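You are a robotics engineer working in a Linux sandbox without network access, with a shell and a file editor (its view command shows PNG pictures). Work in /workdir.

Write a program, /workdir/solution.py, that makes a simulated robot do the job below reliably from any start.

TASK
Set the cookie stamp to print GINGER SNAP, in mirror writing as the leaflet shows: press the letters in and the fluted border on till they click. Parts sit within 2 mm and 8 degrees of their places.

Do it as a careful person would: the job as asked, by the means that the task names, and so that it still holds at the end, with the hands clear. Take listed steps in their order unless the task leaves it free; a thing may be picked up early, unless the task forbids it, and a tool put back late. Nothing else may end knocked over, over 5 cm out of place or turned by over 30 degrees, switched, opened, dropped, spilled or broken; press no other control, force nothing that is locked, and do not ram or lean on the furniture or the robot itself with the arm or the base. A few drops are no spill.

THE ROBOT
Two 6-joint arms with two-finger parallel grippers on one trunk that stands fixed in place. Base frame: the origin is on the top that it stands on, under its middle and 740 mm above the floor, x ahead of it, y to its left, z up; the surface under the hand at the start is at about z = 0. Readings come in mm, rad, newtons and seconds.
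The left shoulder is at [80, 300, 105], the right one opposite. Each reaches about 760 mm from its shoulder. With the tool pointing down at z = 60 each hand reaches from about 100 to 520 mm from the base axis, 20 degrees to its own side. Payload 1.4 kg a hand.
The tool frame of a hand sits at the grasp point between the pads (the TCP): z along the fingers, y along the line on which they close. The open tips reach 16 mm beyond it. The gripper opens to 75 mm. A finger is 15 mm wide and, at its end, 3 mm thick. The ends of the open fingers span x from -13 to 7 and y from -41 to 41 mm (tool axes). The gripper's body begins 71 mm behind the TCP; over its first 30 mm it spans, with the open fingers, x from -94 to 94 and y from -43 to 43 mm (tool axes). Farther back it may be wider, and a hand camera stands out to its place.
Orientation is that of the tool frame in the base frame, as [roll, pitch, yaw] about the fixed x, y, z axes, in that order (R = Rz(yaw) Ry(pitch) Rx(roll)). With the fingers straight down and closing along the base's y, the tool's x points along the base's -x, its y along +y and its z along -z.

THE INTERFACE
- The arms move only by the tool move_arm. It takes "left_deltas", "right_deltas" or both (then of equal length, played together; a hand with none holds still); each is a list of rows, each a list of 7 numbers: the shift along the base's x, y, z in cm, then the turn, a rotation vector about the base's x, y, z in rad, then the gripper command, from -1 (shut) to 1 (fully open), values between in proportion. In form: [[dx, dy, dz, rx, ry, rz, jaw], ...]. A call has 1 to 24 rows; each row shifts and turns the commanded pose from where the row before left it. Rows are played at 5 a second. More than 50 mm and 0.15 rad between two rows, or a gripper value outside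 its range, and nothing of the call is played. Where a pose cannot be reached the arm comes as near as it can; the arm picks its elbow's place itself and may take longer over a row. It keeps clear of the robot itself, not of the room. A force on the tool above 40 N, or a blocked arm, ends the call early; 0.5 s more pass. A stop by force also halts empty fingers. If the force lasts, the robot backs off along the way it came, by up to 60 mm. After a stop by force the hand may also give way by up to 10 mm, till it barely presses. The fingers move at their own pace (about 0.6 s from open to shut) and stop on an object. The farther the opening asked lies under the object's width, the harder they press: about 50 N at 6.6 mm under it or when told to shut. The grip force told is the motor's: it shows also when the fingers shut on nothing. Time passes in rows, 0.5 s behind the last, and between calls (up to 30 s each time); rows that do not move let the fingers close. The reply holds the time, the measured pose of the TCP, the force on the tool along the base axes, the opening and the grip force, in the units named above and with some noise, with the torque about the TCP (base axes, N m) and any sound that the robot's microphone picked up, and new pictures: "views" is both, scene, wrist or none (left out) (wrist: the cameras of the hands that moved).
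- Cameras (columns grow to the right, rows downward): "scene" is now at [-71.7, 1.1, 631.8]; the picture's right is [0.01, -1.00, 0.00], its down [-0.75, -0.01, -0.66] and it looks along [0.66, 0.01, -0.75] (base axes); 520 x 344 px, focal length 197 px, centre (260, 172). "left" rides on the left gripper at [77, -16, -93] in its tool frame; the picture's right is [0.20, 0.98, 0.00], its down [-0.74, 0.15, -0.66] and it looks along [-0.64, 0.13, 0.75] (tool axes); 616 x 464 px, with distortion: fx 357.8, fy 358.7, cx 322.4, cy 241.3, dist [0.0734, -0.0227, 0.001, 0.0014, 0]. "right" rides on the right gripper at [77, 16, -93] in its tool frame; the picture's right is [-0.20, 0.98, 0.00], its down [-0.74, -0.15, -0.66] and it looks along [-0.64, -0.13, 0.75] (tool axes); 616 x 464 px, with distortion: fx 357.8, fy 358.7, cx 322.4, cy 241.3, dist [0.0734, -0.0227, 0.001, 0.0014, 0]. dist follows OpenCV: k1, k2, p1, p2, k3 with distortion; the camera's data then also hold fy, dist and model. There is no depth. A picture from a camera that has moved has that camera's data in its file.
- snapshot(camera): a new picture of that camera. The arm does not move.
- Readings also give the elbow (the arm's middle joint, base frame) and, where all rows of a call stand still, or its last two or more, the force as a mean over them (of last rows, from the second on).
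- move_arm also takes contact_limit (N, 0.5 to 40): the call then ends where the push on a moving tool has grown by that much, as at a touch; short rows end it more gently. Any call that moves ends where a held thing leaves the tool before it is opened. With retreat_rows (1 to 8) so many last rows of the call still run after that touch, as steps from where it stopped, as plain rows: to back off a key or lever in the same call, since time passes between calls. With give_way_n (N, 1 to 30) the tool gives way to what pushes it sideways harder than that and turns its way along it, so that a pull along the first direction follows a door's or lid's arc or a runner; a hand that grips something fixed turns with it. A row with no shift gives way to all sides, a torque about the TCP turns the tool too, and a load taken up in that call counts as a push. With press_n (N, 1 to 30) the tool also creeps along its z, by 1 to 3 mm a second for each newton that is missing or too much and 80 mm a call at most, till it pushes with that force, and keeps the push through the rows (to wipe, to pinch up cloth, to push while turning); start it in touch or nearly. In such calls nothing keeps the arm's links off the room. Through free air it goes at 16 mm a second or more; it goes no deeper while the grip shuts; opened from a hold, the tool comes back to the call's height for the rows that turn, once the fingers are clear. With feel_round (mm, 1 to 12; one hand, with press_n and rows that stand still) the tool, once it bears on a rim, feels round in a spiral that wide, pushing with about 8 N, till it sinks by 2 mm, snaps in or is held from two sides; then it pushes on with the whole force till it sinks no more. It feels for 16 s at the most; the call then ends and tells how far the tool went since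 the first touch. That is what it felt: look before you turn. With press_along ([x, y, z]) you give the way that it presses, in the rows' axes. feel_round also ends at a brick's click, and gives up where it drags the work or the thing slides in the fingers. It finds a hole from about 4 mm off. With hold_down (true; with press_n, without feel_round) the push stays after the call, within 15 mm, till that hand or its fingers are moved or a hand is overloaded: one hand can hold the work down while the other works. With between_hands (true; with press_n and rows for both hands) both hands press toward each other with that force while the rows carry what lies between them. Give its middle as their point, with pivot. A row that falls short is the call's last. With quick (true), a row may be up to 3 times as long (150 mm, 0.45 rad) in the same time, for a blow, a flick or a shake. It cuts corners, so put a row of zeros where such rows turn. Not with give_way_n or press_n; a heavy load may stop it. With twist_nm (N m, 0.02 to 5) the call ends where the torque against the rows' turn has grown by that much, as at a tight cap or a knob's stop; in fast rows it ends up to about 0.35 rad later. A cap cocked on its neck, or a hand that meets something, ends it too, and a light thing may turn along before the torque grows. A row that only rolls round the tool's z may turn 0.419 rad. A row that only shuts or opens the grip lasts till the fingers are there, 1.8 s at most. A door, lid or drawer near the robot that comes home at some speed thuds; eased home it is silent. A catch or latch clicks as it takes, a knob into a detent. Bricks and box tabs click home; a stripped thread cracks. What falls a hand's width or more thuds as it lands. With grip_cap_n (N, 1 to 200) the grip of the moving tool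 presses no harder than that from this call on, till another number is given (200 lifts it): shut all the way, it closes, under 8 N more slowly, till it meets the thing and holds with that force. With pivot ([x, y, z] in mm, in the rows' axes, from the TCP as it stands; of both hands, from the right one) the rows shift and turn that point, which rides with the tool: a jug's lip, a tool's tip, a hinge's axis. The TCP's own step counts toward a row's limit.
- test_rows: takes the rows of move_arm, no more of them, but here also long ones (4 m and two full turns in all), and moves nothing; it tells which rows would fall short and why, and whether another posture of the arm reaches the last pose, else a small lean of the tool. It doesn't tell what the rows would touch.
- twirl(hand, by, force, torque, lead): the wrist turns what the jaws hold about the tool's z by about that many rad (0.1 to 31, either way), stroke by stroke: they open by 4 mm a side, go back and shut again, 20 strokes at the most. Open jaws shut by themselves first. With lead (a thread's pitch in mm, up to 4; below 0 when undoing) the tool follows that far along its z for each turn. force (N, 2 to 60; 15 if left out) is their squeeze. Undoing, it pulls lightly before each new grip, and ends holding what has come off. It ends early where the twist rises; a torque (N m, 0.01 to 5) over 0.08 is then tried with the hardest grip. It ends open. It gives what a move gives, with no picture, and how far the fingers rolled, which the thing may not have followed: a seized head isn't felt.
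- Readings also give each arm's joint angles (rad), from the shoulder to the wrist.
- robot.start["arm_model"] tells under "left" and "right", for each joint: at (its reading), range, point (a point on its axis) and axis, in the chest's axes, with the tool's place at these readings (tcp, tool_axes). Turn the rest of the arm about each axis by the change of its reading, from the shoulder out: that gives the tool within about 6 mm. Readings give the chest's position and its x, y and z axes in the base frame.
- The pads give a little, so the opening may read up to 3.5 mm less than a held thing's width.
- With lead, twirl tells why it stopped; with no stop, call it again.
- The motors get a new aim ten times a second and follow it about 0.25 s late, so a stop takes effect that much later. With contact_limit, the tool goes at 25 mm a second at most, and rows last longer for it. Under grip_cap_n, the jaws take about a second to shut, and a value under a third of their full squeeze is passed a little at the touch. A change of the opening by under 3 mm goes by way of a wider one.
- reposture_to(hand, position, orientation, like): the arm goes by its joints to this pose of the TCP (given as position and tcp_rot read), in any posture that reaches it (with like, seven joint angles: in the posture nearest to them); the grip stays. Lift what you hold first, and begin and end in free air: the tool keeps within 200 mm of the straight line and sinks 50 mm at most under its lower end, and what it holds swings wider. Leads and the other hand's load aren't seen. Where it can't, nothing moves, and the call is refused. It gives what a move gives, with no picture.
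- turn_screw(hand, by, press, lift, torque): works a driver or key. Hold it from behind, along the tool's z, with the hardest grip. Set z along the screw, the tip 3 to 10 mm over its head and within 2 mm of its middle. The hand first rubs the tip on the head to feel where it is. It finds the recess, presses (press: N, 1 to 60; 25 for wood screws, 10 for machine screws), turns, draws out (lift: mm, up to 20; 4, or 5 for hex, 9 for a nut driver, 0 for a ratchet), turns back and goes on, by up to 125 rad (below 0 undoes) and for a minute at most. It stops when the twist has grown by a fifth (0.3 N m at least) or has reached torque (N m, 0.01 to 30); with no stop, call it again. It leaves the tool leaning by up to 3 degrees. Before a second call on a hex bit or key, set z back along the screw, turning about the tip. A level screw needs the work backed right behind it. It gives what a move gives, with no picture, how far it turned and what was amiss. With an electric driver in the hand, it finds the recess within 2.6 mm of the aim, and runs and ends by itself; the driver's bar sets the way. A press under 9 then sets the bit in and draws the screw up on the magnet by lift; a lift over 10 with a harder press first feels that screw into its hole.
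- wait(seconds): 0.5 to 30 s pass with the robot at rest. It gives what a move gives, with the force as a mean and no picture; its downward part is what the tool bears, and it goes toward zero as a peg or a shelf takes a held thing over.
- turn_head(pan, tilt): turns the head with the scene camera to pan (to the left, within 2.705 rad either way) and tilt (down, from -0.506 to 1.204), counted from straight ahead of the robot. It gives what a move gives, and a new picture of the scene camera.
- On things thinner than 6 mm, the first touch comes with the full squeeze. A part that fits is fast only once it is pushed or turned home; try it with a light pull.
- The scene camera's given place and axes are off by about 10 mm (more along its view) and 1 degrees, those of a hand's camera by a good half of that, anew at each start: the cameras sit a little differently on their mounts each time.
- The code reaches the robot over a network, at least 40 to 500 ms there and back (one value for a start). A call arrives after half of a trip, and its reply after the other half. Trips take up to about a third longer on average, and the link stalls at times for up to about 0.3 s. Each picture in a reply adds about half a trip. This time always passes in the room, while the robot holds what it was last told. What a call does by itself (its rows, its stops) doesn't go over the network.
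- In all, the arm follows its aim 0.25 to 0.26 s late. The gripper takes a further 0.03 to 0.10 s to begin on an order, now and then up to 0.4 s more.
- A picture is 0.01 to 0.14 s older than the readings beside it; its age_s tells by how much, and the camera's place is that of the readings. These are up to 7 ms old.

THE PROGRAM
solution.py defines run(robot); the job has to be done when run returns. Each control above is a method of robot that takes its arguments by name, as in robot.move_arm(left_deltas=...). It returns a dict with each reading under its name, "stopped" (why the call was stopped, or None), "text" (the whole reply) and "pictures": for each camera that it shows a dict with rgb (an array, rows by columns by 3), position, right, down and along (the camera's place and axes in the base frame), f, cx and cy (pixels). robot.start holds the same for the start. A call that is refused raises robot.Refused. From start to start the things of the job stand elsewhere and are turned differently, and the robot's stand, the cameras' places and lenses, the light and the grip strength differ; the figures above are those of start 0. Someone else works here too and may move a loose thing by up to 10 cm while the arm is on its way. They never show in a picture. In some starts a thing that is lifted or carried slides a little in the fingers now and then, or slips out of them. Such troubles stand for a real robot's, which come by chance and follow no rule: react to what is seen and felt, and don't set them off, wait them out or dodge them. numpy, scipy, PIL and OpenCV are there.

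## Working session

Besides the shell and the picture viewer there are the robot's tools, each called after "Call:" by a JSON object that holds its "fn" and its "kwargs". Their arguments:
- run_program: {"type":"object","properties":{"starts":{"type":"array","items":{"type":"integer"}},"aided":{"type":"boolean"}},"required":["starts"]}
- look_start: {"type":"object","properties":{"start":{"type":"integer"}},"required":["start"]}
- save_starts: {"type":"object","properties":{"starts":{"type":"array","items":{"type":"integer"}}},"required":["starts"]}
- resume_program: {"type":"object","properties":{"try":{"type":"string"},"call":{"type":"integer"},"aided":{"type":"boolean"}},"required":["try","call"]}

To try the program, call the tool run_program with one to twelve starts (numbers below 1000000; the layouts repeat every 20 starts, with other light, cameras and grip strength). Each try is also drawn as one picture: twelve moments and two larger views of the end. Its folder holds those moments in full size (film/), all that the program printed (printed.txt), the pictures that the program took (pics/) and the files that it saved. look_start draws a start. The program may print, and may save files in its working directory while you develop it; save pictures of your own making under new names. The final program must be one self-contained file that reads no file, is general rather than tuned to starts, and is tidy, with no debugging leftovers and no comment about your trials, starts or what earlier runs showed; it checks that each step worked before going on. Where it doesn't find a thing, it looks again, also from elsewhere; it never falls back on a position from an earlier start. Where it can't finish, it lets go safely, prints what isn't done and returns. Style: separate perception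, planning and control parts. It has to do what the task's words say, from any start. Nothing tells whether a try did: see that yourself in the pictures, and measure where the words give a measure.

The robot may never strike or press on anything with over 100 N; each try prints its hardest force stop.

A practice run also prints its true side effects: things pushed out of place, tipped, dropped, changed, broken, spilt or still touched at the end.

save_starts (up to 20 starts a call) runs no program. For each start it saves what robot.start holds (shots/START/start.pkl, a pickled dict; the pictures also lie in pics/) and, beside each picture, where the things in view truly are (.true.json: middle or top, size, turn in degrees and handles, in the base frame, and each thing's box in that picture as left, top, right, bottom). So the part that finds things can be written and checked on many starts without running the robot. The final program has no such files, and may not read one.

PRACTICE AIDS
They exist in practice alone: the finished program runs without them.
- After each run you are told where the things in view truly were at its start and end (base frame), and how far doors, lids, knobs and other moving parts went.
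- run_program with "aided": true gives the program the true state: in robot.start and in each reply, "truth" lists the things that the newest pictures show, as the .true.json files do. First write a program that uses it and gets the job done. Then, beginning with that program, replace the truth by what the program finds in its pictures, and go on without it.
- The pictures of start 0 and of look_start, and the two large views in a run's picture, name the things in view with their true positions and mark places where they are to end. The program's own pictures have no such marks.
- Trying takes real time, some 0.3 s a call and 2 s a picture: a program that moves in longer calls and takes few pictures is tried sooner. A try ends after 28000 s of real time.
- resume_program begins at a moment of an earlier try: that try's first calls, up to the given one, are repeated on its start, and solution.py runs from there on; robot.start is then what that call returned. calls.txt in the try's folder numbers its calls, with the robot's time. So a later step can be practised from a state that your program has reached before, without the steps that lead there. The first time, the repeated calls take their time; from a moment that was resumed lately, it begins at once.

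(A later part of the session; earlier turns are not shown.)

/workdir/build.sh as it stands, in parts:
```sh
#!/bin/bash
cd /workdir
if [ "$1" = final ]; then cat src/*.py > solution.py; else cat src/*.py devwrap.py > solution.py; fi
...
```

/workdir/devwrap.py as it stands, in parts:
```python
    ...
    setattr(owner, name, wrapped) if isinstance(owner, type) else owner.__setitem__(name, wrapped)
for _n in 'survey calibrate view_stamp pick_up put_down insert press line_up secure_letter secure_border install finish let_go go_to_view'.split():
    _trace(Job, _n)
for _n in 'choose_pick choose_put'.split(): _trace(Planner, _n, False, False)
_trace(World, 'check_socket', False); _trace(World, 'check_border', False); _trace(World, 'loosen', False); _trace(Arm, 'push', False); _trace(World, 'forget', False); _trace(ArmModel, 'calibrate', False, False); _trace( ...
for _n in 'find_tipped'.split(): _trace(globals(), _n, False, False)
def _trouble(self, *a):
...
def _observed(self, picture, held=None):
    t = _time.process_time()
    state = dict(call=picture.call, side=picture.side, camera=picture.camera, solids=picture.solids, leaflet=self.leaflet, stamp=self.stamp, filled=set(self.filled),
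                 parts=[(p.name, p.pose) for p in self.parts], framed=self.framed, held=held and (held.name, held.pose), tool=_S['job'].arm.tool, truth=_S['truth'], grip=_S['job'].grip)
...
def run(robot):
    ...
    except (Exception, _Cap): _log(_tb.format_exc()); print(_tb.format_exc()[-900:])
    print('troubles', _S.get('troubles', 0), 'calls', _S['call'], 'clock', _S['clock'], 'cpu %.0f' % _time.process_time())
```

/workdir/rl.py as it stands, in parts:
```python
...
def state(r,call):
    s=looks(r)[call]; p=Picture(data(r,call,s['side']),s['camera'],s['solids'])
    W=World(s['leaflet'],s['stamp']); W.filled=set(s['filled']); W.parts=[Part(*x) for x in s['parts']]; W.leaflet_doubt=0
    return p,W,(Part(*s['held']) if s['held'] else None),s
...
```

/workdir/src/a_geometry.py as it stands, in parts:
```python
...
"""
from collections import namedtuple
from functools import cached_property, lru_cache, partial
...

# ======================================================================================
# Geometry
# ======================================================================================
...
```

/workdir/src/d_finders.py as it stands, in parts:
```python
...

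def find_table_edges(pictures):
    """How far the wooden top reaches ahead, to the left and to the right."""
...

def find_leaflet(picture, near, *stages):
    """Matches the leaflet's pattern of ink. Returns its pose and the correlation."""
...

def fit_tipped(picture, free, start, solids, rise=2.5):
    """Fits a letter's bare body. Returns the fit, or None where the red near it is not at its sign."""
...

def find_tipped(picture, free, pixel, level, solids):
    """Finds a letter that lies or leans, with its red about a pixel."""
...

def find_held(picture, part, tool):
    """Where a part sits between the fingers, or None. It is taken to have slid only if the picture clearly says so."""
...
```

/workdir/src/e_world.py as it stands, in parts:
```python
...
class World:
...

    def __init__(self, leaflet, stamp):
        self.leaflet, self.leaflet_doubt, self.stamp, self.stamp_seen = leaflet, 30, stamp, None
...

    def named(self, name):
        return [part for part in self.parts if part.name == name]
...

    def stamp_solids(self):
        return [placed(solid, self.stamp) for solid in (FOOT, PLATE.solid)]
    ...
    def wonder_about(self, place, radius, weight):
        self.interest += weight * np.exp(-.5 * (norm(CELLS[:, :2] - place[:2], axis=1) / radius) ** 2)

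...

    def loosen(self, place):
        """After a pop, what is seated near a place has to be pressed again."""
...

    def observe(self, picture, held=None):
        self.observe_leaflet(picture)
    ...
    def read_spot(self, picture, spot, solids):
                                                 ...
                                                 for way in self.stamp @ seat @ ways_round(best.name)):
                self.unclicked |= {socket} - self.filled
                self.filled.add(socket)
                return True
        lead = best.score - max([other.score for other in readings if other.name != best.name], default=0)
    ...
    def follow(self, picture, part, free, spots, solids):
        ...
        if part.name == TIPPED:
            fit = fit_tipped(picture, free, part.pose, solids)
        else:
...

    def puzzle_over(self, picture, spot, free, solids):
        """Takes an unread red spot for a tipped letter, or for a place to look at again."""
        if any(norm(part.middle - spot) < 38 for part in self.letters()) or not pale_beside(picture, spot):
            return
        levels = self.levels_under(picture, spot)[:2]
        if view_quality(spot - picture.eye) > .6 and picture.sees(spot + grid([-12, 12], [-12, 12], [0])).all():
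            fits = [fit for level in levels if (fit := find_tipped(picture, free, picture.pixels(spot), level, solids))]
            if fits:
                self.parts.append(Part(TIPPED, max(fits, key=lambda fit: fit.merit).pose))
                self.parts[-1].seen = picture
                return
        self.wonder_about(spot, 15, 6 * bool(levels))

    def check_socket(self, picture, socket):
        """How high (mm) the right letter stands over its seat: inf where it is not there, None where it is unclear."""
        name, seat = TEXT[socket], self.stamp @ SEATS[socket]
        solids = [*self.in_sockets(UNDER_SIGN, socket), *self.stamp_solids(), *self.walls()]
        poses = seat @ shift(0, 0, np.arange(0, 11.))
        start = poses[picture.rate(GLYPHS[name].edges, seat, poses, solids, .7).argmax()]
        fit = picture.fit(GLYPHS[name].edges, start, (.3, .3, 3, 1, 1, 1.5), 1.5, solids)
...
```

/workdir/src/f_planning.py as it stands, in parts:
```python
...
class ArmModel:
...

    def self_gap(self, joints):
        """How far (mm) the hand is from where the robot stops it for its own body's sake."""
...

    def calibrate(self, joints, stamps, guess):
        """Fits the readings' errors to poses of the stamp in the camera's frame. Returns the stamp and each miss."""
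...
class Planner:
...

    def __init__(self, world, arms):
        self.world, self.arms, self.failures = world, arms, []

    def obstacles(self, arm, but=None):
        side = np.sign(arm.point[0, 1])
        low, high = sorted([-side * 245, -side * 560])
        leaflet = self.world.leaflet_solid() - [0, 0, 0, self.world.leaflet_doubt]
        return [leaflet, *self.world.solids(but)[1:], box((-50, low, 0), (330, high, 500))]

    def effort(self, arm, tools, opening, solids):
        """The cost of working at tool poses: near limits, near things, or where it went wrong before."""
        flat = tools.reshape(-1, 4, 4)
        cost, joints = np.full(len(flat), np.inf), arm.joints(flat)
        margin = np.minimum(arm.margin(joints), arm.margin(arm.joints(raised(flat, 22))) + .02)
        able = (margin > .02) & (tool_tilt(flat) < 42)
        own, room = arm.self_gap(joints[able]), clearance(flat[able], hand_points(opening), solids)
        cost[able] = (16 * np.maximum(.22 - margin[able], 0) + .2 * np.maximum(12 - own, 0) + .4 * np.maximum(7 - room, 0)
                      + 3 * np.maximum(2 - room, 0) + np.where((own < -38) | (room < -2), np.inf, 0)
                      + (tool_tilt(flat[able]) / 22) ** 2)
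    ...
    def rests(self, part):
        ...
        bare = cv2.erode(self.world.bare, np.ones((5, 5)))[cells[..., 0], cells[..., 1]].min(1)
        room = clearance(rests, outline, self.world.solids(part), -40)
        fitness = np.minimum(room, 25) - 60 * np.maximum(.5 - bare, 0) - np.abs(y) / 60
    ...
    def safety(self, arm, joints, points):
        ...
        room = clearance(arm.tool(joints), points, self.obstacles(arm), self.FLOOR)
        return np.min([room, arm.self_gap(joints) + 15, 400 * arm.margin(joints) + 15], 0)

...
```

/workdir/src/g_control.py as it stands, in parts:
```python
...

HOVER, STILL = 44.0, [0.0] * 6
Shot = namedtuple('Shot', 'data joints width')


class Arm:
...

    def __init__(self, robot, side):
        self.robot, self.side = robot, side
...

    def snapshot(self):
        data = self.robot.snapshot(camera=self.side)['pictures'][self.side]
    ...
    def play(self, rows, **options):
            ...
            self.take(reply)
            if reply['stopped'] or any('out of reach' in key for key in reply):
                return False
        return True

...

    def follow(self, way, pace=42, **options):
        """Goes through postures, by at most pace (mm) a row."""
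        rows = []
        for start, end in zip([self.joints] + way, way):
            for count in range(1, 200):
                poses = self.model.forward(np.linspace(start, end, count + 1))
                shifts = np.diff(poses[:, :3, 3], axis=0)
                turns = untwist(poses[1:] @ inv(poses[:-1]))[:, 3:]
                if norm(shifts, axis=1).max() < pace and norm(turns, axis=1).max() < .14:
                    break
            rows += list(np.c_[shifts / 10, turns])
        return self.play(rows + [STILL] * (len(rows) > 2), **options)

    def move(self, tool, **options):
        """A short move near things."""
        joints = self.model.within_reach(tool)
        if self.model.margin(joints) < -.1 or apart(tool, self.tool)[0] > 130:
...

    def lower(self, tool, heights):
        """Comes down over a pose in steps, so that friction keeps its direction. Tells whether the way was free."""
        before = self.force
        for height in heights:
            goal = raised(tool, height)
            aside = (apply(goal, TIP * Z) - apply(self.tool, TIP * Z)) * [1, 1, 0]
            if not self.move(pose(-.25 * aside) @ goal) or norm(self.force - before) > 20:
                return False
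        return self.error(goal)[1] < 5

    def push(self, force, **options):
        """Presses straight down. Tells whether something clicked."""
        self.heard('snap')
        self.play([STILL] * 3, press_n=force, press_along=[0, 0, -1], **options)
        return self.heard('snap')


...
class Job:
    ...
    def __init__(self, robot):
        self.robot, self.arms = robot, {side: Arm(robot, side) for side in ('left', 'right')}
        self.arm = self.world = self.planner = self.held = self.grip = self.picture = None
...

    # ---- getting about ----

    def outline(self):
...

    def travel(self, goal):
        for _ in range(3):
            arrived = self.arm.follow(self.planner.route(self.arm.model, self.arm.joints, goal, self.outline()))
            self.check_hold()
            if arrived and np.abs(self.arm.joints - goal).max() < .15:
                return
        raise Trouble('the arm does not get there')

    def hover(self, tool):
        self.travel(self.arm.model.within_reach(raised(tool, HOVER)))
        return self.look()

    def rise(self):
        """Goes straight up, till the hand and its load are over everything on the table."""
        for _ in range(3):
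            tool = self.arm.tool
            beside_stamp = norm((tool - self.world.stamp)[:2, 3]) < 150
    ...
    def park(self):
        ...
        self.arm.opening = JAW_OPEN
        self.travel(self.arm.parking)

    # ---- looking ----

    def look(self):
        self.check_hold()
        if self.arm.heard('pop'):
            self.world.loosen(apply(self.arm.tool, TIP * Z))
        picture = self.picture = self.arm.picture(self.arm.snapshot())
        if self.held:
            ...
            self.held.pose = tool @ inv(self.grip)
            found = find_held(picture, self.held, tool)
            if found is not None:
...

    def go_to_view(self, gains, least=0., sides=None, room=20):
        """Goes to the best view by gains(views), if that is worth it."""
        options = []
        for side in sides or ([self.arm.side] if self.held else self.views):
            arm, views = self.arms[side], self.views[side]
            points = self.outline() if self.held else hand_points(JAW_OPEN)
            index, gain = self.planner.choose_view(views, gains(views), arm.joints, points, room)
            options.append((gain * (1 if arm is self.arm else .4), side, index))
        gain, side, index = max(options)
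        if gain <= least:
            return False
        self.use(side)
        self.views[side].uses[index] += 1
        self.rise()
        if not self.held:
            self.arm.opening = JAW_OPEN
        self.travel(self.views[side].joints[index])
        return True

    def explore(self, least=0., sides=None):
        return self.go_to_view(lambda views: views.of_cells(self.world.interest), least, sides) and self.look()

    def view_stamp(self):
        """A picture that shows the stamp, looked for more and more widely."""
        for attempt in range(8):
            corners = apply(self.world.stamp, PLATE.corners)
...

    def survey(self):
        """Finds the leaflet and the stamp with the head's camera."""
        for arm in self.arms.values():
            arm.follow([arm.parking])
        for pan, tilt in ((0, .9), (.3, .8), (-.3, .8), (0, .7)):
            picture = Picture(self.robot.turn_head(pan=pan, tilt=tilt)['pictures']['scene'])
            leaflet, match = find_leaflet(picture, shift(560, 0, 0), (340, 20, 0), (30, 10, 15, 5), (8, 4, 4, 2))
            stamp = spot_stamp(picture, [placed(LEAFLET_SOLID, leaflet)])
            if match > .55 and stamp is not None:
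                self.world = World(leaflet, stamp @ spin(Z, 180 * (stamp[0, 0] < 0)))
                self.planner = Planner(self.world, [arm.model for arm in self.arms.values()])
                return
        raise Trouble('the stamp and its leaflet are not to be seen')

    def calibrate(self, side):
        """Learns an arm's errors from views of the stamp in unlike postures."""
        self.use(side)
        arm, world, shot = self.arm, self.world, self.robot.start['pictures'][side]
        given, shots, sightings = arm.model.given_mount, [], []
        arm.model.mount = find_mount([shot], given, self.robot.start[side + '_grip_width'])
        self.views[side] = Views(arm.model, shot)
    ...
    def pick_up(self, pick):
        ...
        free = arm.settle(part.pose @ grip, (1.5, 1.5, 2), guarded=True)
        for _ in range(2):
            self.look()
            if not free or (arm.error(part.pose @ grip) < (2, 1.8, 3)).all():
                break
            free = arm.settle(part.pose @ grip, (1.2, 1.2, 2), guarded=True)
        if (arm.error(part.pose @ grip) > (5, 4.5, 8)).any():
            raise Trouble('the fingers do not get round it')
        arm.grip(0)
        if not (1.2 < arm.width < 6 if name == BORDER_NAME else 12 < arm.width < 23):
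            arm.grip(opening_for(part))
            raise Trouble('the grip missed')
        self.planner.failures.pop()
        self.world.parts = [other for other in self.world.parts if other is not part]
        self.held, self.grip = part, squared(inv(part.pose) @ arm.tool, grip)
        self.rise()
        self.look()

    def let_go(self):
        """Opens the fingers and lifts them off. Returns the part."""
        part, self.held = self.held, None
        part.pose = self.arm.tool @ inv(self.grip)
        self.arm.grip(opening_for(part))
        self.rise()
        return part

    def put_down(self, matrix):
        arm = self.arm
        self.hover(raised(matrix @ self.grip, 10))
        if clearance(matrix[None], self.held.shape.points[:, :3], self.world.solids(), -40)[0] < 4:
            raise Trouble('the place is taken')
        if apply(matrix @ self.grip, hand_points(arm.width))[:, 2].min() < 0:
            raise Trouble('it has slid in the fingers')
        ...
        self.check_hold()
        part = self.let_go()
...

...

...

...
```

```bash
cd /workdir && sed -i "s#def rundir(r): .*#def rundir(r): return r if '/' in r else sorted(glob.glob(f'/workdir/runs/{r}*'),key=len)[0]#" rl.py && cat > /tmp/e4.py <<'EOF'
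import sys; sys.path.insert(0,'/workdir')
from ed import *
# ---- perception
between(D,"def find_table_edges(pictures):","def find_leaflet(picture",'''def find_table_sides(pictures):
    """How far the wooden top reaches to the left and to the right."""
    places, wood, seen = grid(np.arange(-40, 640, 5), steps(1000, 5), [0]), 0, 1e-6
    for picture in pictures:
        pixels, shown = picture.pixels(places), picture.sees(places)
        warmth, red = picture.sample(picture.warmth, pixels), picture.sample(picture.rgb, pixels)[:, 0]
        typical = shown & (warmth > np.percentile(warmth[shown & (norm(places, axis=1) < 600)], 70))
        wood += shown * (warmth > .68 * np.median(warmth[typical])) * (red > .55 * np.percentile(red[typical], 75))
        seen += shown
    sides = []
    for beyond in (places[:, 1] - 480, -places[:, 1] - 480):
        index = np.int32(beyond[beyond >= 0]) // 5
        share = np.bincount(index, wood[beyond >= 0]) / (np.bincount(index, seen[beyond >= 0]) + 5)
        sides.append(480 + 5 * np.cumsum(np.minimum(share, .3) - .08).argmax())
    return sides


''')
between(D,"def fit_tipped(picture","def find_tipped(",'''def fit_tipped(picture, free, start, solids):
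    """Fits a letter's bare body. Returns the fit, or None where the red near it is not at its sign."""
    tilt = 1.5 if abs(lean(start) - 90) < 6 else 10
    fit = picture.fit(tipped_edges, start, (4, 4, .4, tilt, tilt, 10), 2, solids)
    around = picture.pixels(apply(fit.pose, MIDDLE) + grid(steps(17, 1), steps(17, 1), [0]))
    red = picture.sample(picture.red * free, around) ** 2
    rays = picture.on_level(around, -10) - picture.eye
    on_sign = behind(placed(SIGN_SOLID, pose(-picture.eye) @ fit.pose), rays, 1.5)
    return fit if fit.share > .72 and fit.count > 45 and red @ ~on_sign < 8 + .2 * red.sum() else None


def follow_tipped(picture, free, near, solids):
    """Looks for a tipped letter near its last place."""
    middle = pose(apply(near, MIDDLE))
    poses = middle @ nudges(15, 1.5, 8, 4) @ inv(middle) @ near
    return fit_tipped(picture, free, poses[picture.rate(tipped_edges, near, poses, solids).argmax()], solids)


''')
between(D,"def find_held(picture",None,'''def find_held(picture, part, tool, may_slide):
    """Where a part sits between the fingers, or None. It is taken to have slid only if the picture clearly says so."""
    axes, give, swing = (tool[:3, :3], 2, 12) if part.name == BORDER_NAME else (tool[:3, :3], 1, 36)
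    firm, loose = (.6, .3 * give, .6, .5 * give, 1.5, .5), (4, .5 * give, 4, give, 8, give)
    fit = picture.fit(part.edges, part.pose, firm, 1.5, axes=axes)
    if may_slide and fit.share < .8:
        guesses = []
        for turn in steps(swing, swing / 6):
            start = tool @ shift(0, 0, TIP) @ spin(Y, turn) @ shift(0, 0, -TIP) @ inv(tool) @ part.pose
            poses = pose(grid(steps(12, 1.5), [0], steps(12, 1.5)) @ axes.T) @ start
            ratings = picture.rate(part.edges, start, poses)
            guesses.append((ratings.max(), poses[ratings.argmax()]))
        starts = [part.pose] + [start for _, start in sorted(guesses, key=lambda guess: -guess[0])[:3]]
        slid = max((picture.fit(part.edges, start, loose, 2, axes=axes) for start in starts), key=lambda fit: fit.share)
        if slid.share > max(fit.share + .15, .7) and slid.count > 30:
            fit = slid
    return fit.pose if fit.share > .6 and fit.count > 25 else None


''')
# ---- world
between(E,"    def __init__(self, leaflet, stamp):","    def named(self",'''    def __init__(self, leaflet, stamp, sides):
        self.leaflet, self.leaflet_doubt, self.stamp, self.stamp_seen = leaflet, 30, stamp, None
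        self.parts, self.filled, self.framed = [], set(), False
        self.clicks, self.suspects = 0, Counter()
        self.sides, self.bare = sides, np.zeros(TABLE.shape[:2], np.float32)
        self.on_table = (np.abs(CELLS[:, 1] - (sides[0] - sides[1]) / 2) < sum(sides) / 2 - 70) & (CELLS[:, 0] > 70)
        self.interest = 1.0 * self.on_table * (np.hypot(CELLS[:, 0] - 60, np.abs(CELLS[:, 1]) - 300) < 580)

''')
sub(A,"from collections import namedtuple","from collections import Counter, namedtuple")
sub(E,"    def stamp_solids(self):",'''    def room(self):
        """What may stand beyond the table's sides and behind the leaflet."""
        back = max(apply(self.leaflet, 195 * X)[0], 700)
        return [np.array([plane]) for plane in ((0, -1, 0, self.sides[0] - 30), (0, 1, 0, self.sides[1] - 30), (-1, 0, 0, back))]

    def stamp_solids(self):''')
sub(E,"        self.interest += weight * np.exp(","        self.interest += weight * self.on_table * np.exp(")
between(E,"    def loosen(self, place):","    def observe(self, picture",'''    def owed(self):
        """How many of the seated parts have yet to click."""
        return len(self.filled) + self.framed - self.clicks

    def hear(self, sounds, place):
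        """Counts the clicks. After a pop, what is seated near the place has likely come loose."""
        self.clicks += min(sounds.count('snap') - sounds.count('pop'), 1)
        if 'pop' in sounds:
            local = apply(inv(self.stamp), place)
            for socket in self.filled:
                self.suspects[socket] += .03 + np.exp(-(norm((SEATS[socket][:3, 3] - local)[:2]) / 22) ** 2)
            self.suspects[BORDER_NAME] += .3 * self.framed

    def seat(self, key):
        """Notes that a socket's letter, or the border, is in its seat, whether it has clicked or not."""
        if key == BORDER_NAME:
            self.framed = True
        else:
            self.filled.add(key)
        self.suspects[key] += .8

    def unseat(self, key):
        if key == BORDER_NAME:
            self.framed = False
            self.parts.append(Part(BORDER_NAME, self.stamp @ BORDER_SEAT))
        self.filled.discard(key)
        del self.suspects[key]
        self.wonder_about(self.stamp[:3, 3], 70, 3)

''')
sub(E,'''                self.unclicked |= {socket} - self.filled
                self.filled.add(socket)
''','''                if socket not in self.filled:
                    self.seat(socket)
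''')
sub(E,"fit = fit_tipped(picture, free, part.pose, solids)","fit = follow_tipped(picture, free, part.pose, solids)")
between(E,"    def puzzle_over(self","    def check_socket",'''    def puzzle_over(self, picture, spot, free, solids):
        """Takes an unread red spot for a tipped letter, or for a place to look at again."""
        pixel, levels = picture.pixels(spot), self.levels_under(picture, spot)[:2]
        if not pale_beside(picture, spot) or any(
                norm(picture.pixels(apply(part.pose, SIGN)) - pixel) < (18 if part.seen is picture else 32) * picture.scale(spot)
                for part in self.letters() if part.seen is picture or part.name != TIPPED):
            return
        if view_quality(spot - picture.eye) > .6 and picture.sees(spot + grid([-12, 12], [-12, 12], [0])).all():
            fits = [fit for level in levels if (fit := find_tipped(picture, free, pixel, level, solids))]
            if fits:
                found = Part(TIPPED, max(fits, key=lambda fit: fit.merit).pose)
                near = [part for part in self.letters() if norm(part.middle - found.middle) < 22]
                if not any(part.seen is picture for part in near):
                    self.parts = [part for part in self.parts if part not in near] + [found]
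                    found.seen = picture
                return
        self.wonder_about(spot, 15, 6 * bool(levels))

''')
# ---- planning
sub(F,"    def self_gap(self, joints):",'''    def wrist_gap(self, joints, solids):
        """How far (mm) the wrist stays from solids."""
        points = apply(self.chain(joints, 4), self.point[3:5])
        return np.min([gap(solid, points).min(-1) for solid in solids], 0) - 50

    def self_gap(self, joints):''')
between(F,"    def obstacles(self, arm, but=None):","    def effort(self",'''    def parking(self, arm):
        """A posture out to the arm's own side, as far as there is room."""
        azimuths = np.arange(35, -15, -5) * np.sign(arm.point[0, 1])
        joints = arm.joints(shift(*arm.point[0, :2], 0) @ spin(Z, azimuths) @ shift(220, 0, 160) @ DOWN)
        room = self.world.room()
        spare = np.minimum(clearance(arm.tool(joints), PALM, room), arm.wrist_gap(joints, room))
        return joints[np.minimum(spare, 20).argmax()]

    def parked(self, arm):
        """A box round the parked arm."""
        points = np.r_[apply(arm.tool(self.parking(arm)), PALM), arm.point[0] + grid([-110, 45], [-45, 45], [0])]
        return box((*points[:, :2].min(0) - 10, 0), (*points[:, :2].max(0) + 10, 500))

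    def obstacles(self, arm, but=None):
        leaflet = self.world.leaflet_solid() - [0, 0, 0, self.world.leaflet_doubt]
        others = [self.parked(other) for other in self.arms if other is not arm]
        return [leaflet, *self.world.solids(but)[1:], *self.world.room(), *others]

''')
sub(F,"        own, room = arm.self_gap(joints[able]), clearance(flat[able], hand_points(opening), solids)\n",
"        own, room = arm.self_gap(joints[able]), clearance(flat[able], hand_points(opening), solids)\n        room = np.minimum(room, arm.wrist_gap(joints[able], self.world.room()))\n")
sub(F,"        return np.min([room, arm.self_gap(joints) + 15, 400 * arm.margin(joints) + 15], 0)",
"        wrist = arm.wrist_gap(joints, self.world.room())\n        return np.min([room, wrist, arm.self_gap(joints) + 15, 400 * arm.margin(joints) + 15], 0)")
sub(F,"room = clearance(rests, outline, self.world.solids(part), -40)","room = clearance(rests, outline, self.world.solids(part) + self.world.room(), -40)")
# ---- control
sub(G,"HOVER, STILL = 44.0, [0.0] * 6\n","HOVER, STILL = 44.0, [0.0] * 6\nBACKLASH = np.array([0, 4.3, 1.3, 8.1, 9.4, 9.9]) / 1000\n")
between(G,"    def __init__(self, robot, side):","    def snapshot(self):",'''    def __init__(self, robot, side, listener):
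        self.robot, self.side, self.listener = robot, side, listener
        self.model, self.opening, self.slack = ArmModel(robot.start, side), JAW_OPEN, np.zeros(6)
        self.take(robot.start)

    @property
    def tool(self):
        return self.model.tool(self.joints)

    def take(self, reply):
        self.joints = self.model.inverse(read_pose(reply, self.side))
        self.width, self.force = reply[self.side + '_grip_width'], np.array(reply[self.side + '_contact_force'])
        self.stopped = bool(reply.get('stopped'))
        if reply.get('heard'):
            self.listener(str(reply['heard']), apply(self.tool, TIP * Z))

''')
sub(G,'''            if reply['stopped'] or any('out of reach' in key for key in reply):
                return False
''','''            if self.stopped or any('out of reach' in key for key in reply):
                self.slack = np.zeros(6)
                return False
''')
between(G,"    def follow(self, way","    def move(self, tool",'''    def follow(self, way, pace=42, **options):
        """Goes through postures, by at most pace (mm) a row. A joint that turns back first takes up its backlash."""
        rows = []
        for start, end in zip([self.joints] + way, way):
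            extra = (BACKLASH * np.sign(end - start) - self.slack) * np.minimum(np.abs(end - start) / .005, 1)
            self.slack = np.clip(self.slack + extra + end - start, -BACKLASH, BACKLASH)
            for count in range(1, 200):
                poses = self.model.forward(np.r_[[start], np.linspace(start, end, count + 1)[1:] + extra])
                shifts = np.diff(poses[:, :3, 3], axis=0)
                turns = untwist(poses[1:] @ inv(poses[:-1]))[:, 3:]
                if norm(shifts, axis=1).max() < pace and norm(turns, axis=1).max() < .14:
                    break
            rows += list(np.c_[shifts / 10, turns])
        return self.play(rows + [STILL] * (len(rows) > 2), **options)

''')
between(G,"    def lower(self, tool","# ======================================================================================\n# The job",'''    def lower(self, tool, heights):
        """Comes down over a pose in steps, so that friction keeps its direction. Tells whether the way was free."""
        before = self.force
        for height in heights:
            goal = raised(tool, height)
            aside = (apply(goal, TIP * Z) - apply(self.tool, TIP * Z)) * [1, 1, 0]
            if not self.move(pose(-.2 * aside) @ goal) or norm(self.force - before) > 20:
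                return False
        return apply(self.tool, TIP * Z)[2] - apply(goal, TIP * Z)[2] < 6

    def push(self, force, **options):
        self.play([STILL] * 3, press_n=force, press_along=[0, 0, -1], **options)
        self.slack = np.zeros(6)


''')
sub(G,"{side: Arm(robot, side) for side in ('left', 'right')}","{side: Arm(robot, side, self.hear) for side in ('left', 'right')}")
sub(G,"    # ---- getting about ----\n",'''    def hear(self, sounds, place):
        if self.world:
            self.world.hear(sounds, place)

    # ---- getting about ----
''')
between(G,"    def travel(self, goal):","    def hover(",'''    def travel(self, goal):
        """Goes to a posture through free air. Where it meets something, it backs off the way it came."""
        arm = self.arm
        for _ in range(3):
            start = arm.joints
            arrived = arm.follow(self.planner.route(arm.model, start, goal, self.outline()))
            self.check_hold()
            if arm.stopped:
                back = start - arm.joints
                arm.follow([arm.joints + back * min(.2 / max(np.abs(back).max(), .01), 1)], 20)
                break
            if arrived and np.abs(arm.joints - goal).max() < .15:
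                return
        raise Trouble('the arm does not get there')

''')
sub(G,"        self.travel(self.arm.parking)\n","        self.travel(self.planner.parking(self.arm.model))\n")
sub(G,'''    def look(self):
        self.check_hold()
        if self.arm.heard('pop'):
            self.world.loosen(apply(self.arm.tool, TIP * Z))
''','''    def look(self, may_slide=True):
        self.check_hold()
''')
sub(G,"find_held(picture, self.held, tool)","find_held(picture, self.held, tool, may_slide)")
between(G,"    def go_to_view(self","    def explore(",'''    def go_to_view(self, gains, least=0., sides=None, room=20):
        """Goes to the best view by gains(views), if that is worth it and can be got to."""
        options = []
        for side in sides or ([self.arm.side] if self.held else self.views):
            arm, views = self.arms[side], self.views[side]
            points = self.outline() if self.held else hand_points(JAW_OPEN)
            index, gain = self.planner.choose_view(views, gains(views), arm.joints, points, room)
            options.append((gain * (1 if arm is self.arm else .4), side, index))
        gain, side, index = max(options)
        if gain <= least:
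            return False
        views = self.views[side]
        views.uses[index] += 1
        self.use(side)
        self.rise()
        if not self.held:
            self.arm.opening = JAW_OPEN
        try:
            self.travel(views.joints[index])
        except Trouble:
            views.uses += 5 * (np.abs(views.joints - views.joints[index])[:, :3].max(1) < .25)
            return False
        return True

''')
between(G,"    def survey(self):","    def calibrate(self",'''    def survey(self):
        """Finds the table's sides, the leaflet and the stamp with the head's camera."""
        def glance(pan, tilt):
            return Picture(self.robot.turn_head(pan=pan, tilt=tilt)['pictures']['scene'])

        sides = find_table_sides([Picture(self.robot.start['pictures']['scene']), glance(.7, .95), glance(-.7, .95)])
        world = World(shift(560, 0, 0), None, sides)
        self.planner = Planner(world, [arm.model for arm in self.arms.values()])
        for arm in self.arms.values():
            arm.follow([self.planner.parking(arm.model)])
        for pan, tilt in ((0, .9), (.3, .8), (-.3, .8), (0, .7)):
            picture = glance(pan, tilt)
            leaflet, match = find_leaflet(picture, world.leaflet, (340, 20, 0), (30, 10, 15, 5), (8, 4, 4, 2))
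            stamp = spot_stamp(picture, [placed(LEAFLET_SOLID, leaflet)])
            if match > .55 and stamp is not None:
                world.leaflet, world.stamp, self.world = leaflet, stamp @ spin(Z, 180 * (stamp[0, 0] < 0)), world
                return
        raise Trouble('the stamp and its leaflet are not to be seen')

''')
between(G,"        for tolerance in (1.3, 1.8, 2.5):","    # ---- the steps ----",'''        for _ in range(2):
            for heights in (upper, lower):
                if not arm.lower(world.stamp @ grip(), heights):
                    raise Trouble('something is in the way')
                self.look(may_slide=False)
            goal = world.stamp @ grip()
            if arm.error(raised(goal, lower[-1]))[0] > 1.3:
                arm.lower(goal, [lower[-1] - 1.5])
            if (arm.error(raised(goal, lower[-1])) < (2.5, 6, 4)).all():
                return
            arm.move(raised(arm.tool, upper[0] + 8 - lower[-1]))
        raise Trouble('the hand does not come to rest over the stamp')

    def insert(self, seat, key):
        """Lowers the held part over its seat, feels it in and lets go."""
        arm, world = self.arm, self.world
        self.line_up(lambda: seat @ self.grip, (33, 28), (23, 19, 15))
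        clicks = world.clicks
        arm.push(3, feel_round=4)
        for force in (10, None):
            if world.clicks <= clicks:
                self.look(may_slide=False)
                aside, above = self.offset(seat)
                if aside > 2.5 or above > (8.5 if force else 7):
                    raise Trouble('it does not go in')
                if force:
                    arm.push(force)
        self.planner.failures.pop()
        world.seat(key)
        self.let_go()
        self.look()

    def press(self, key, force):
        """Presses with the fingertips on a socket's letter, or on both long walls of the border."""
        if key == BORDER_NAME:
            target, opening = BORDER_SEAT @ shift(0, 0, BORDER_HEIGHT) @ spin(Z, 90), 2 * WALL_MIDDLE[0] - 2.4
        else:
            target, opening = SEATS[key] @ shift(0, 0, LETTER_HEIGHT), 0
        for _ in range(4):
            try:
                model, grip = self.planner.choose_press(self.world.stamp @ target, opening)
                self.use(model.side)
                self.rise()
                self.arm.opening = opening
                self.line_up(lambda: target @ grip, (31, 22), (15, 10, 6))
                self.planner.failures.pop()
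                self.arm.push(force)
                self.rise()
                self.look()
                return
            except Trouble:
                self.rise()

''')
between(G,"    def secure_letter(self","    def finish(self):",'''    def in_seat(self, key, views):
        """Checks by sight that a part is in its seat. If it stands proud it is pressed; if it is not there, that is noted."""
        world = self.world
        measure, good = (world.check_border, 6) if key == BORDER_NAME else (partial(world.check_socket, socket=key), 2)
        for force in (12, 22, None):
            height = self.height(measure, good, views)
            if height < good:
                return True
            if height == np.inf or not force:
                world.unseat(key)
                return False
            self.press(key, force)

    def press_home(self):
        """Presses on the seated parts, the likeliest first and ever harder, till all have clicked."""
        world, presses = self.world, Counter()
        while world.owed() > 0 and sum(presses.values()) < 24 and max(world.suspects.values(), default=0) > .002:
            key = max(world.suspects, key=world.suspects.get)
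            world.suspects[key] *= .06
            if presses[key] or self.in_seat(key, views=4):
                self.press(key, min(12 + 8 * presses[key], 28))
                presses[key] += 1
        if world.owed() <= 0:
            world.suspects.clear()

    def set_letters(self):
        for socket, seat in enumerate(SEATS):
            if socket not in self.world.filled and self.install(TEXT[socket], seat, socket):
                self.in_seat(socket, views=1)
                self.press_home()
        self.view_stamp()
        for socket in sorted(self.world.filled):
            self.in_seat(socket, views=4)
        self.press_home()

    def set_border(self):
        if self.install(BORDER_NAME, BORDER_SEAT, BORDER_NAME):
            self.in_seat(BORDER_NAME, views=3)
            self.press_home()

    def undone(self):
        """What is left to do, in words."""
        world = self.world
        if not world:
            return ['the letters and the border are not set']
        return ([f'the letters {" ".join(world.missing())} are not in their sockets'] * bool(world.missing())
                + ['the border is not on'] * (not world.framed)
                + [f'{world.owed()} of the parts did not click'] * (world.owed() > 0))

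    def work(self):
        self.prepare()
        for _ in range(4):
            try:
                if self.world.missing():
                    self.set_letters()
                if not self.world.missing() and not self.world.framed:
                    self.set_border()
                self.press_home()
            except Trouble:
                self.rise()

''')
D_='/workdir/devwrap.py'
sub(D_,"secure_letter secure_border","in_seat")
sub(D_,"_trace(World, 'loosen', False);","_trace(World, 'hear', False); _trace(World, 'unseat', False);")
sub(D_,"for _n in 'find_tipped'.split()","for _n in 'find_tipped find_table_sides'.split()")
sub(D_,"leaflet=self.leaflet,","leaflet=self.leaflet, sides=self.sides,")
sub(D_,"print('troubles',","print('clicks', _S['job'].world and _S['job'].world.clicks, 'troubles',")
sub('/workdir/rl.py',"W=World(s['leaflet'],s['stamp']);","W=World(s['leaflet'],s['stamp'],s.get('sides',(700,700))); W.framed=s.get('framed',False);")
EOF
python /tmp/e4.py && ./build.sh && grep -n "unclicked\|heard(\|\.parking" src/*.py; cat t8.py | head -30
```

```text
2077 solution.py
src/f_planning.py:184:        points = np.r_[apply(arm.tool(self.parking(arm)), PALM), arm.point[0] + grid([-110, 45], [-45, 45], [0])]
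src/g_control.py:167:        self.travel(self.planner.parking(self.arm.model))
src/g_control.py:233:            arm.follow([self.planner.parking(arm.model)])
from t3 import *
def world_of(s):
    L=layout(s); g=lambda n:[t for t in L if n in t['name']][0]
    W=World(truthpose(g('leaflet'),'lf'),truthpose(g('stamp block'),'st')); W.leaflet_doubt=0; W.bare[:]=1
    for t in L:
        if t['name'].endswith('pan'):
            q=np.abs(apply(inv(pose(t['centre'])@spin(Z,t['yaw'])),TABLE.reshape(-1,3))[:,:2]); W.bare[(q<np.array(t['size'][:2])/2).all(1).reshape(W.bare.shape)]=0
        elif t['name'].startswith('letter'):
            M=truthpose(t,'l'); n=t['name'][7].upper()
            if t['tilt']>20: M=pose(t['centre'])@spin(Z,{3:90,15:0,16:0}[s])@spin(Y,t['tilt'])@shift(0,0,-13); n='?'
            W.parts.append(Part(n,M))
    W.parts.append(Part(BORDER_NAME,truthpose(g('fluted'),'bo'))); return W
if __name__=='__main__':
  for s in map(int,sys.argv[1:]):
    st=pickle.load(open(f'shots/{s}/start.pkl','rb')); A=[ArmModel(st,h) for h in ('left','right')]; W=world_of(s); P=Planner(W,A); out=[]; t0=time.time()
    for k,(name,seat) in enumerate(list(zip(TEXT,SEATS))+[(BORDER_NAME,BORDER_SEAT)]):
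        seats=seat@spin(Z,[0,180] if name==BORDER_NAME or name in SAME_UPSIDE_DOWN else [0]); o=name[:2]+':'
        for it in range(5):
            parts=W.named(name) or W.named('?')
            if not parts: o+='-'; W.filled.add(k); break
            pk=min([P.choose_pick(p,seats if p.name==name else ()) for p in parts],key=lambda p:p.cost)
            if pk.cost>=100: o+='FAIL%.0f'%pk.cost; break
            p=pk.part; W.parts.remove(p); put=P.choose_put(pk.arm,p,pk.grip,seats if p.name==name else ())
            o+='%s%.0f/%.0f'%(pk.arm.side[0],tool_tilt(p.pose@pk.grip),pk.cost)
            try:
                pts=np.r_[hand_points(18),apply(inv(pk.grip),p.shape.points[::3,:3])]
                a=pk.arm.within_reach(raised(p.pose@pk.grip,54)); P.route(pk.arm,a,pk.arm.within_reach(raised((W.stamp@put.seat if put.seat is not None else raised(put.pose,10))@pk.grip,44)),pts)
            except Trouble: o+='NOWAY'
            if put.seat is not None: W.filled.add(k); break
            o+='>'; p.pose=put.pose
```

```bash
cd /workdir && cat > /tmp/e5.py <<'EOF'
import sys; sys.path.insert(0,'/workdir')
from ed import *
sub(E,"back = max(apply(self.leaflet, 195 * X)[0], 700)","back = apply(self.leaflet, 195 * X)[0]")
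between(F,"    def __init__(self, world, arms):","    def obstacles(self",'''    def __init__(self, world, arms):
        self.world, self.arms, self.failures = world, arms, []
        self.parking, self.parked = {}, {}
        for arm in arms:
            self.choose_parking(arm)

    def choose_parking(self, arm):
        """A posture out to the arm's own side, as far as there is room, and a box round the arm there."""
        azimuths = np.arange(35, -15, -5) * np.sign(arm.point[0, 1])
        tools, room = shift(*arm.point[0, :2], 0) @ spin(Z, azimuths) @ shift(220, 0, 160) @ DOWN, self.world.room()
        spare = np.minimum(clearance(tools, PALM, room), arm.wrist_gap(arm.joints(tools), room))
        tool = tools[np.minimum(spare, 20).argmax()]
        points = np.r_[apply(tool, PALM), arm.point[0] + grid([-110, 45], [-45, 45], [0])][:, :2]
        self.parking[arm], self.parked[arm] = arm.joints(tool), box((*points.min(0) - 10, 0), (*points.max(0) + 10, 500))

''')
sub(F,"others = [self.parked(other) for","others = [self.parked[other] for")
sub(G,"self.planner.parking(self.arm.model)","self.planner.parking[self.arm.model]")
sub(G,"self.planner.parking(arm.model)","self.planner.parking[arm.model]")
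sub('/workdir/t8.py',"truthpose(g('stamp block'),'st')); W.leaflet_doubt","truthpose(g('stamp block'),'st'),(660+g('stamp block')['centre'][1],660-g('stamp block')['centre'][1])); W.leaflet_doubt")
EOF
python /tmp/e5.py && ./build.sh && (python t8.py 0 1 2 3 4 5 6 7 8 9 > tmp/p1.txt 2>&1 & python t8.py 10 11 12 13 14 15 16 17 18 19 > tmp/p2.txt 2>&1; wait; cat tmp/p1.txt tmp/p2.txt | cut -c1-220)
```

```text
2076 solution.py
0 G:l10/2 I:r25/4 N:l5/2 G:l35/8 E:l5/2 R:r35/8 S:l5/2 N:r20/6 A:l15/7 P:l15/2 bo:r10/2 1s
1 G:r5/2 I:r20/3 N:l5/2 G:l0/3 E:l5/2 R:r0/10>l5/2 S:l5/2 N:r5/2 A:l5/2 P:l0/10>l5/2 bo:r10/2 3s
2 G:r10/2 I:r10/9 N:l5/2 G:l10/5 E:l5/2 R:l10/5 S:l5/2 N:l0/3 A:l5/2 P:r20/3 bo:r10/2 1s
3 G:r20/3 I:r25/4 N:l15/2 G:l42/16>l15/2 E:l10/2 R:r20/11>l10/2 S:l10/2 N:r20/3 A:l5/2 P:l5/2 bo:r10/2 2s
4 G:l10/2 I:r25/4 N:l5/2 G:l15/11 E:l5/2 R:l5/3 S:l5/2 N:r20/3 A:l5/3 P:l10/4 bo:r10/2 1s
5 G:r5/2 I:r5/2 N:r5/2 G:- E:r10/6 R:r5/4 S:r5/2 N:l20/3 A:l15/4 P:l0/10>r5/2 bo:r10/2 2s
6 G:l10/2 I:r25/4 N:l5/2 G:l5/2 E:l20/11>l5/2 R:l25/4 S:l5/2 N:l10/2 A:l15/5 P:l0/4 bo:r10/2 1s
7 G:l0/10>r5/2 I:- N:l5/2 G:r0/10>l5/2 E:l5/2 R:r0/10>l5/2 S:l5/2 N:l10/3 A:l5/2 P:l5/2 bo:r10/2 5s
8 G:l15/3 I:r5/2 N:l10/2 G:r30/23>l10/2 E:l5/10>l5/2 R:- S:l10/2 N:r15/2 A:l5/2 P:r5/3 bo:r10/2 2s
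9 G:l10/3 I:r5/2 N:r5/2 G:- E:l5/3 R:r0/10>l5/2 S:l5/2 N:r10/6 A:l20/3 P:l0/3 bo:r10/2 2s
10 G:l5/2 I:l10/2 N:l5/2 G:r20/4 E:l5/2 R:r30/5 S:l5/2 N:r10/2 A:l5/2 P:l10/5 bo:r10/2 1s
11 G:r10/4 I:r0/2 N:r15/3 G:- E:l20/3 R:r5/2 S:l25/4 N:r10/4 A:r20/3 P:r5/2 bo:r10/2 1s
12 G:l35/7 I:r15/7 N:r5/2 G:- E:r35/7 R:r5/2 S:r5/2 N:r20/4 A:l15/3 P:l25/7 bo:r10/2 1s
13 G:l5/5 I:l25/4 N:l5/2 G:- E:l5/3 R:l5/2 S:l5/2 N:l5/2 A:l5/2 P:l5/2 bo:r10/2 1s
14 G:r5/2 I:r0/8 N:r5/2 G:r5/10>l5/2 E:l5/2 R:r0/10>l5/2 S:l5/2 N:l5/2 A:r15/2 P:l0/2 bo:r10/2 3s
15 G:r10/2 I:r23/20>l42/16>l10/2 N:l10/2 G:l10/2 E:l5/5 R:r30/6 S:l5/2 N:r10/2 A:l5/2 P:l0/10>l5/2 bo:r10/2 3s
16 G:r5/2 I:l12/20>l42/16>r5/2 N:r5/2 G:- E:r15/3 R:r5/2 S:r35/7 N:l35/8 A:l35/7 P:r10/3 bo:r10/2 2s
17 G:l15/2 I:l20/3 N:l5/3 G:l30/5 E:l5/3 R:l15/7 S:l5/2 N:r10/2 A:l15/2 P:l5/5 bo:r10/2 1s
18 G:r0/4 I:r5/2 N:r5/2 G:l20/4 E:r25/5 R:- S:l20/4 N:l20/3 A:r5/2 P:l10/2 bo:r10/2 1s
19 G:r0/10>l5/2 I:l10/2 N:l5/2 G:- E:l0/2 R:r15/11>l5/2 S:l5/2 N:l15/2 A:l25/13>l5/2 P:l5/2 bo:r10/2 3s
```

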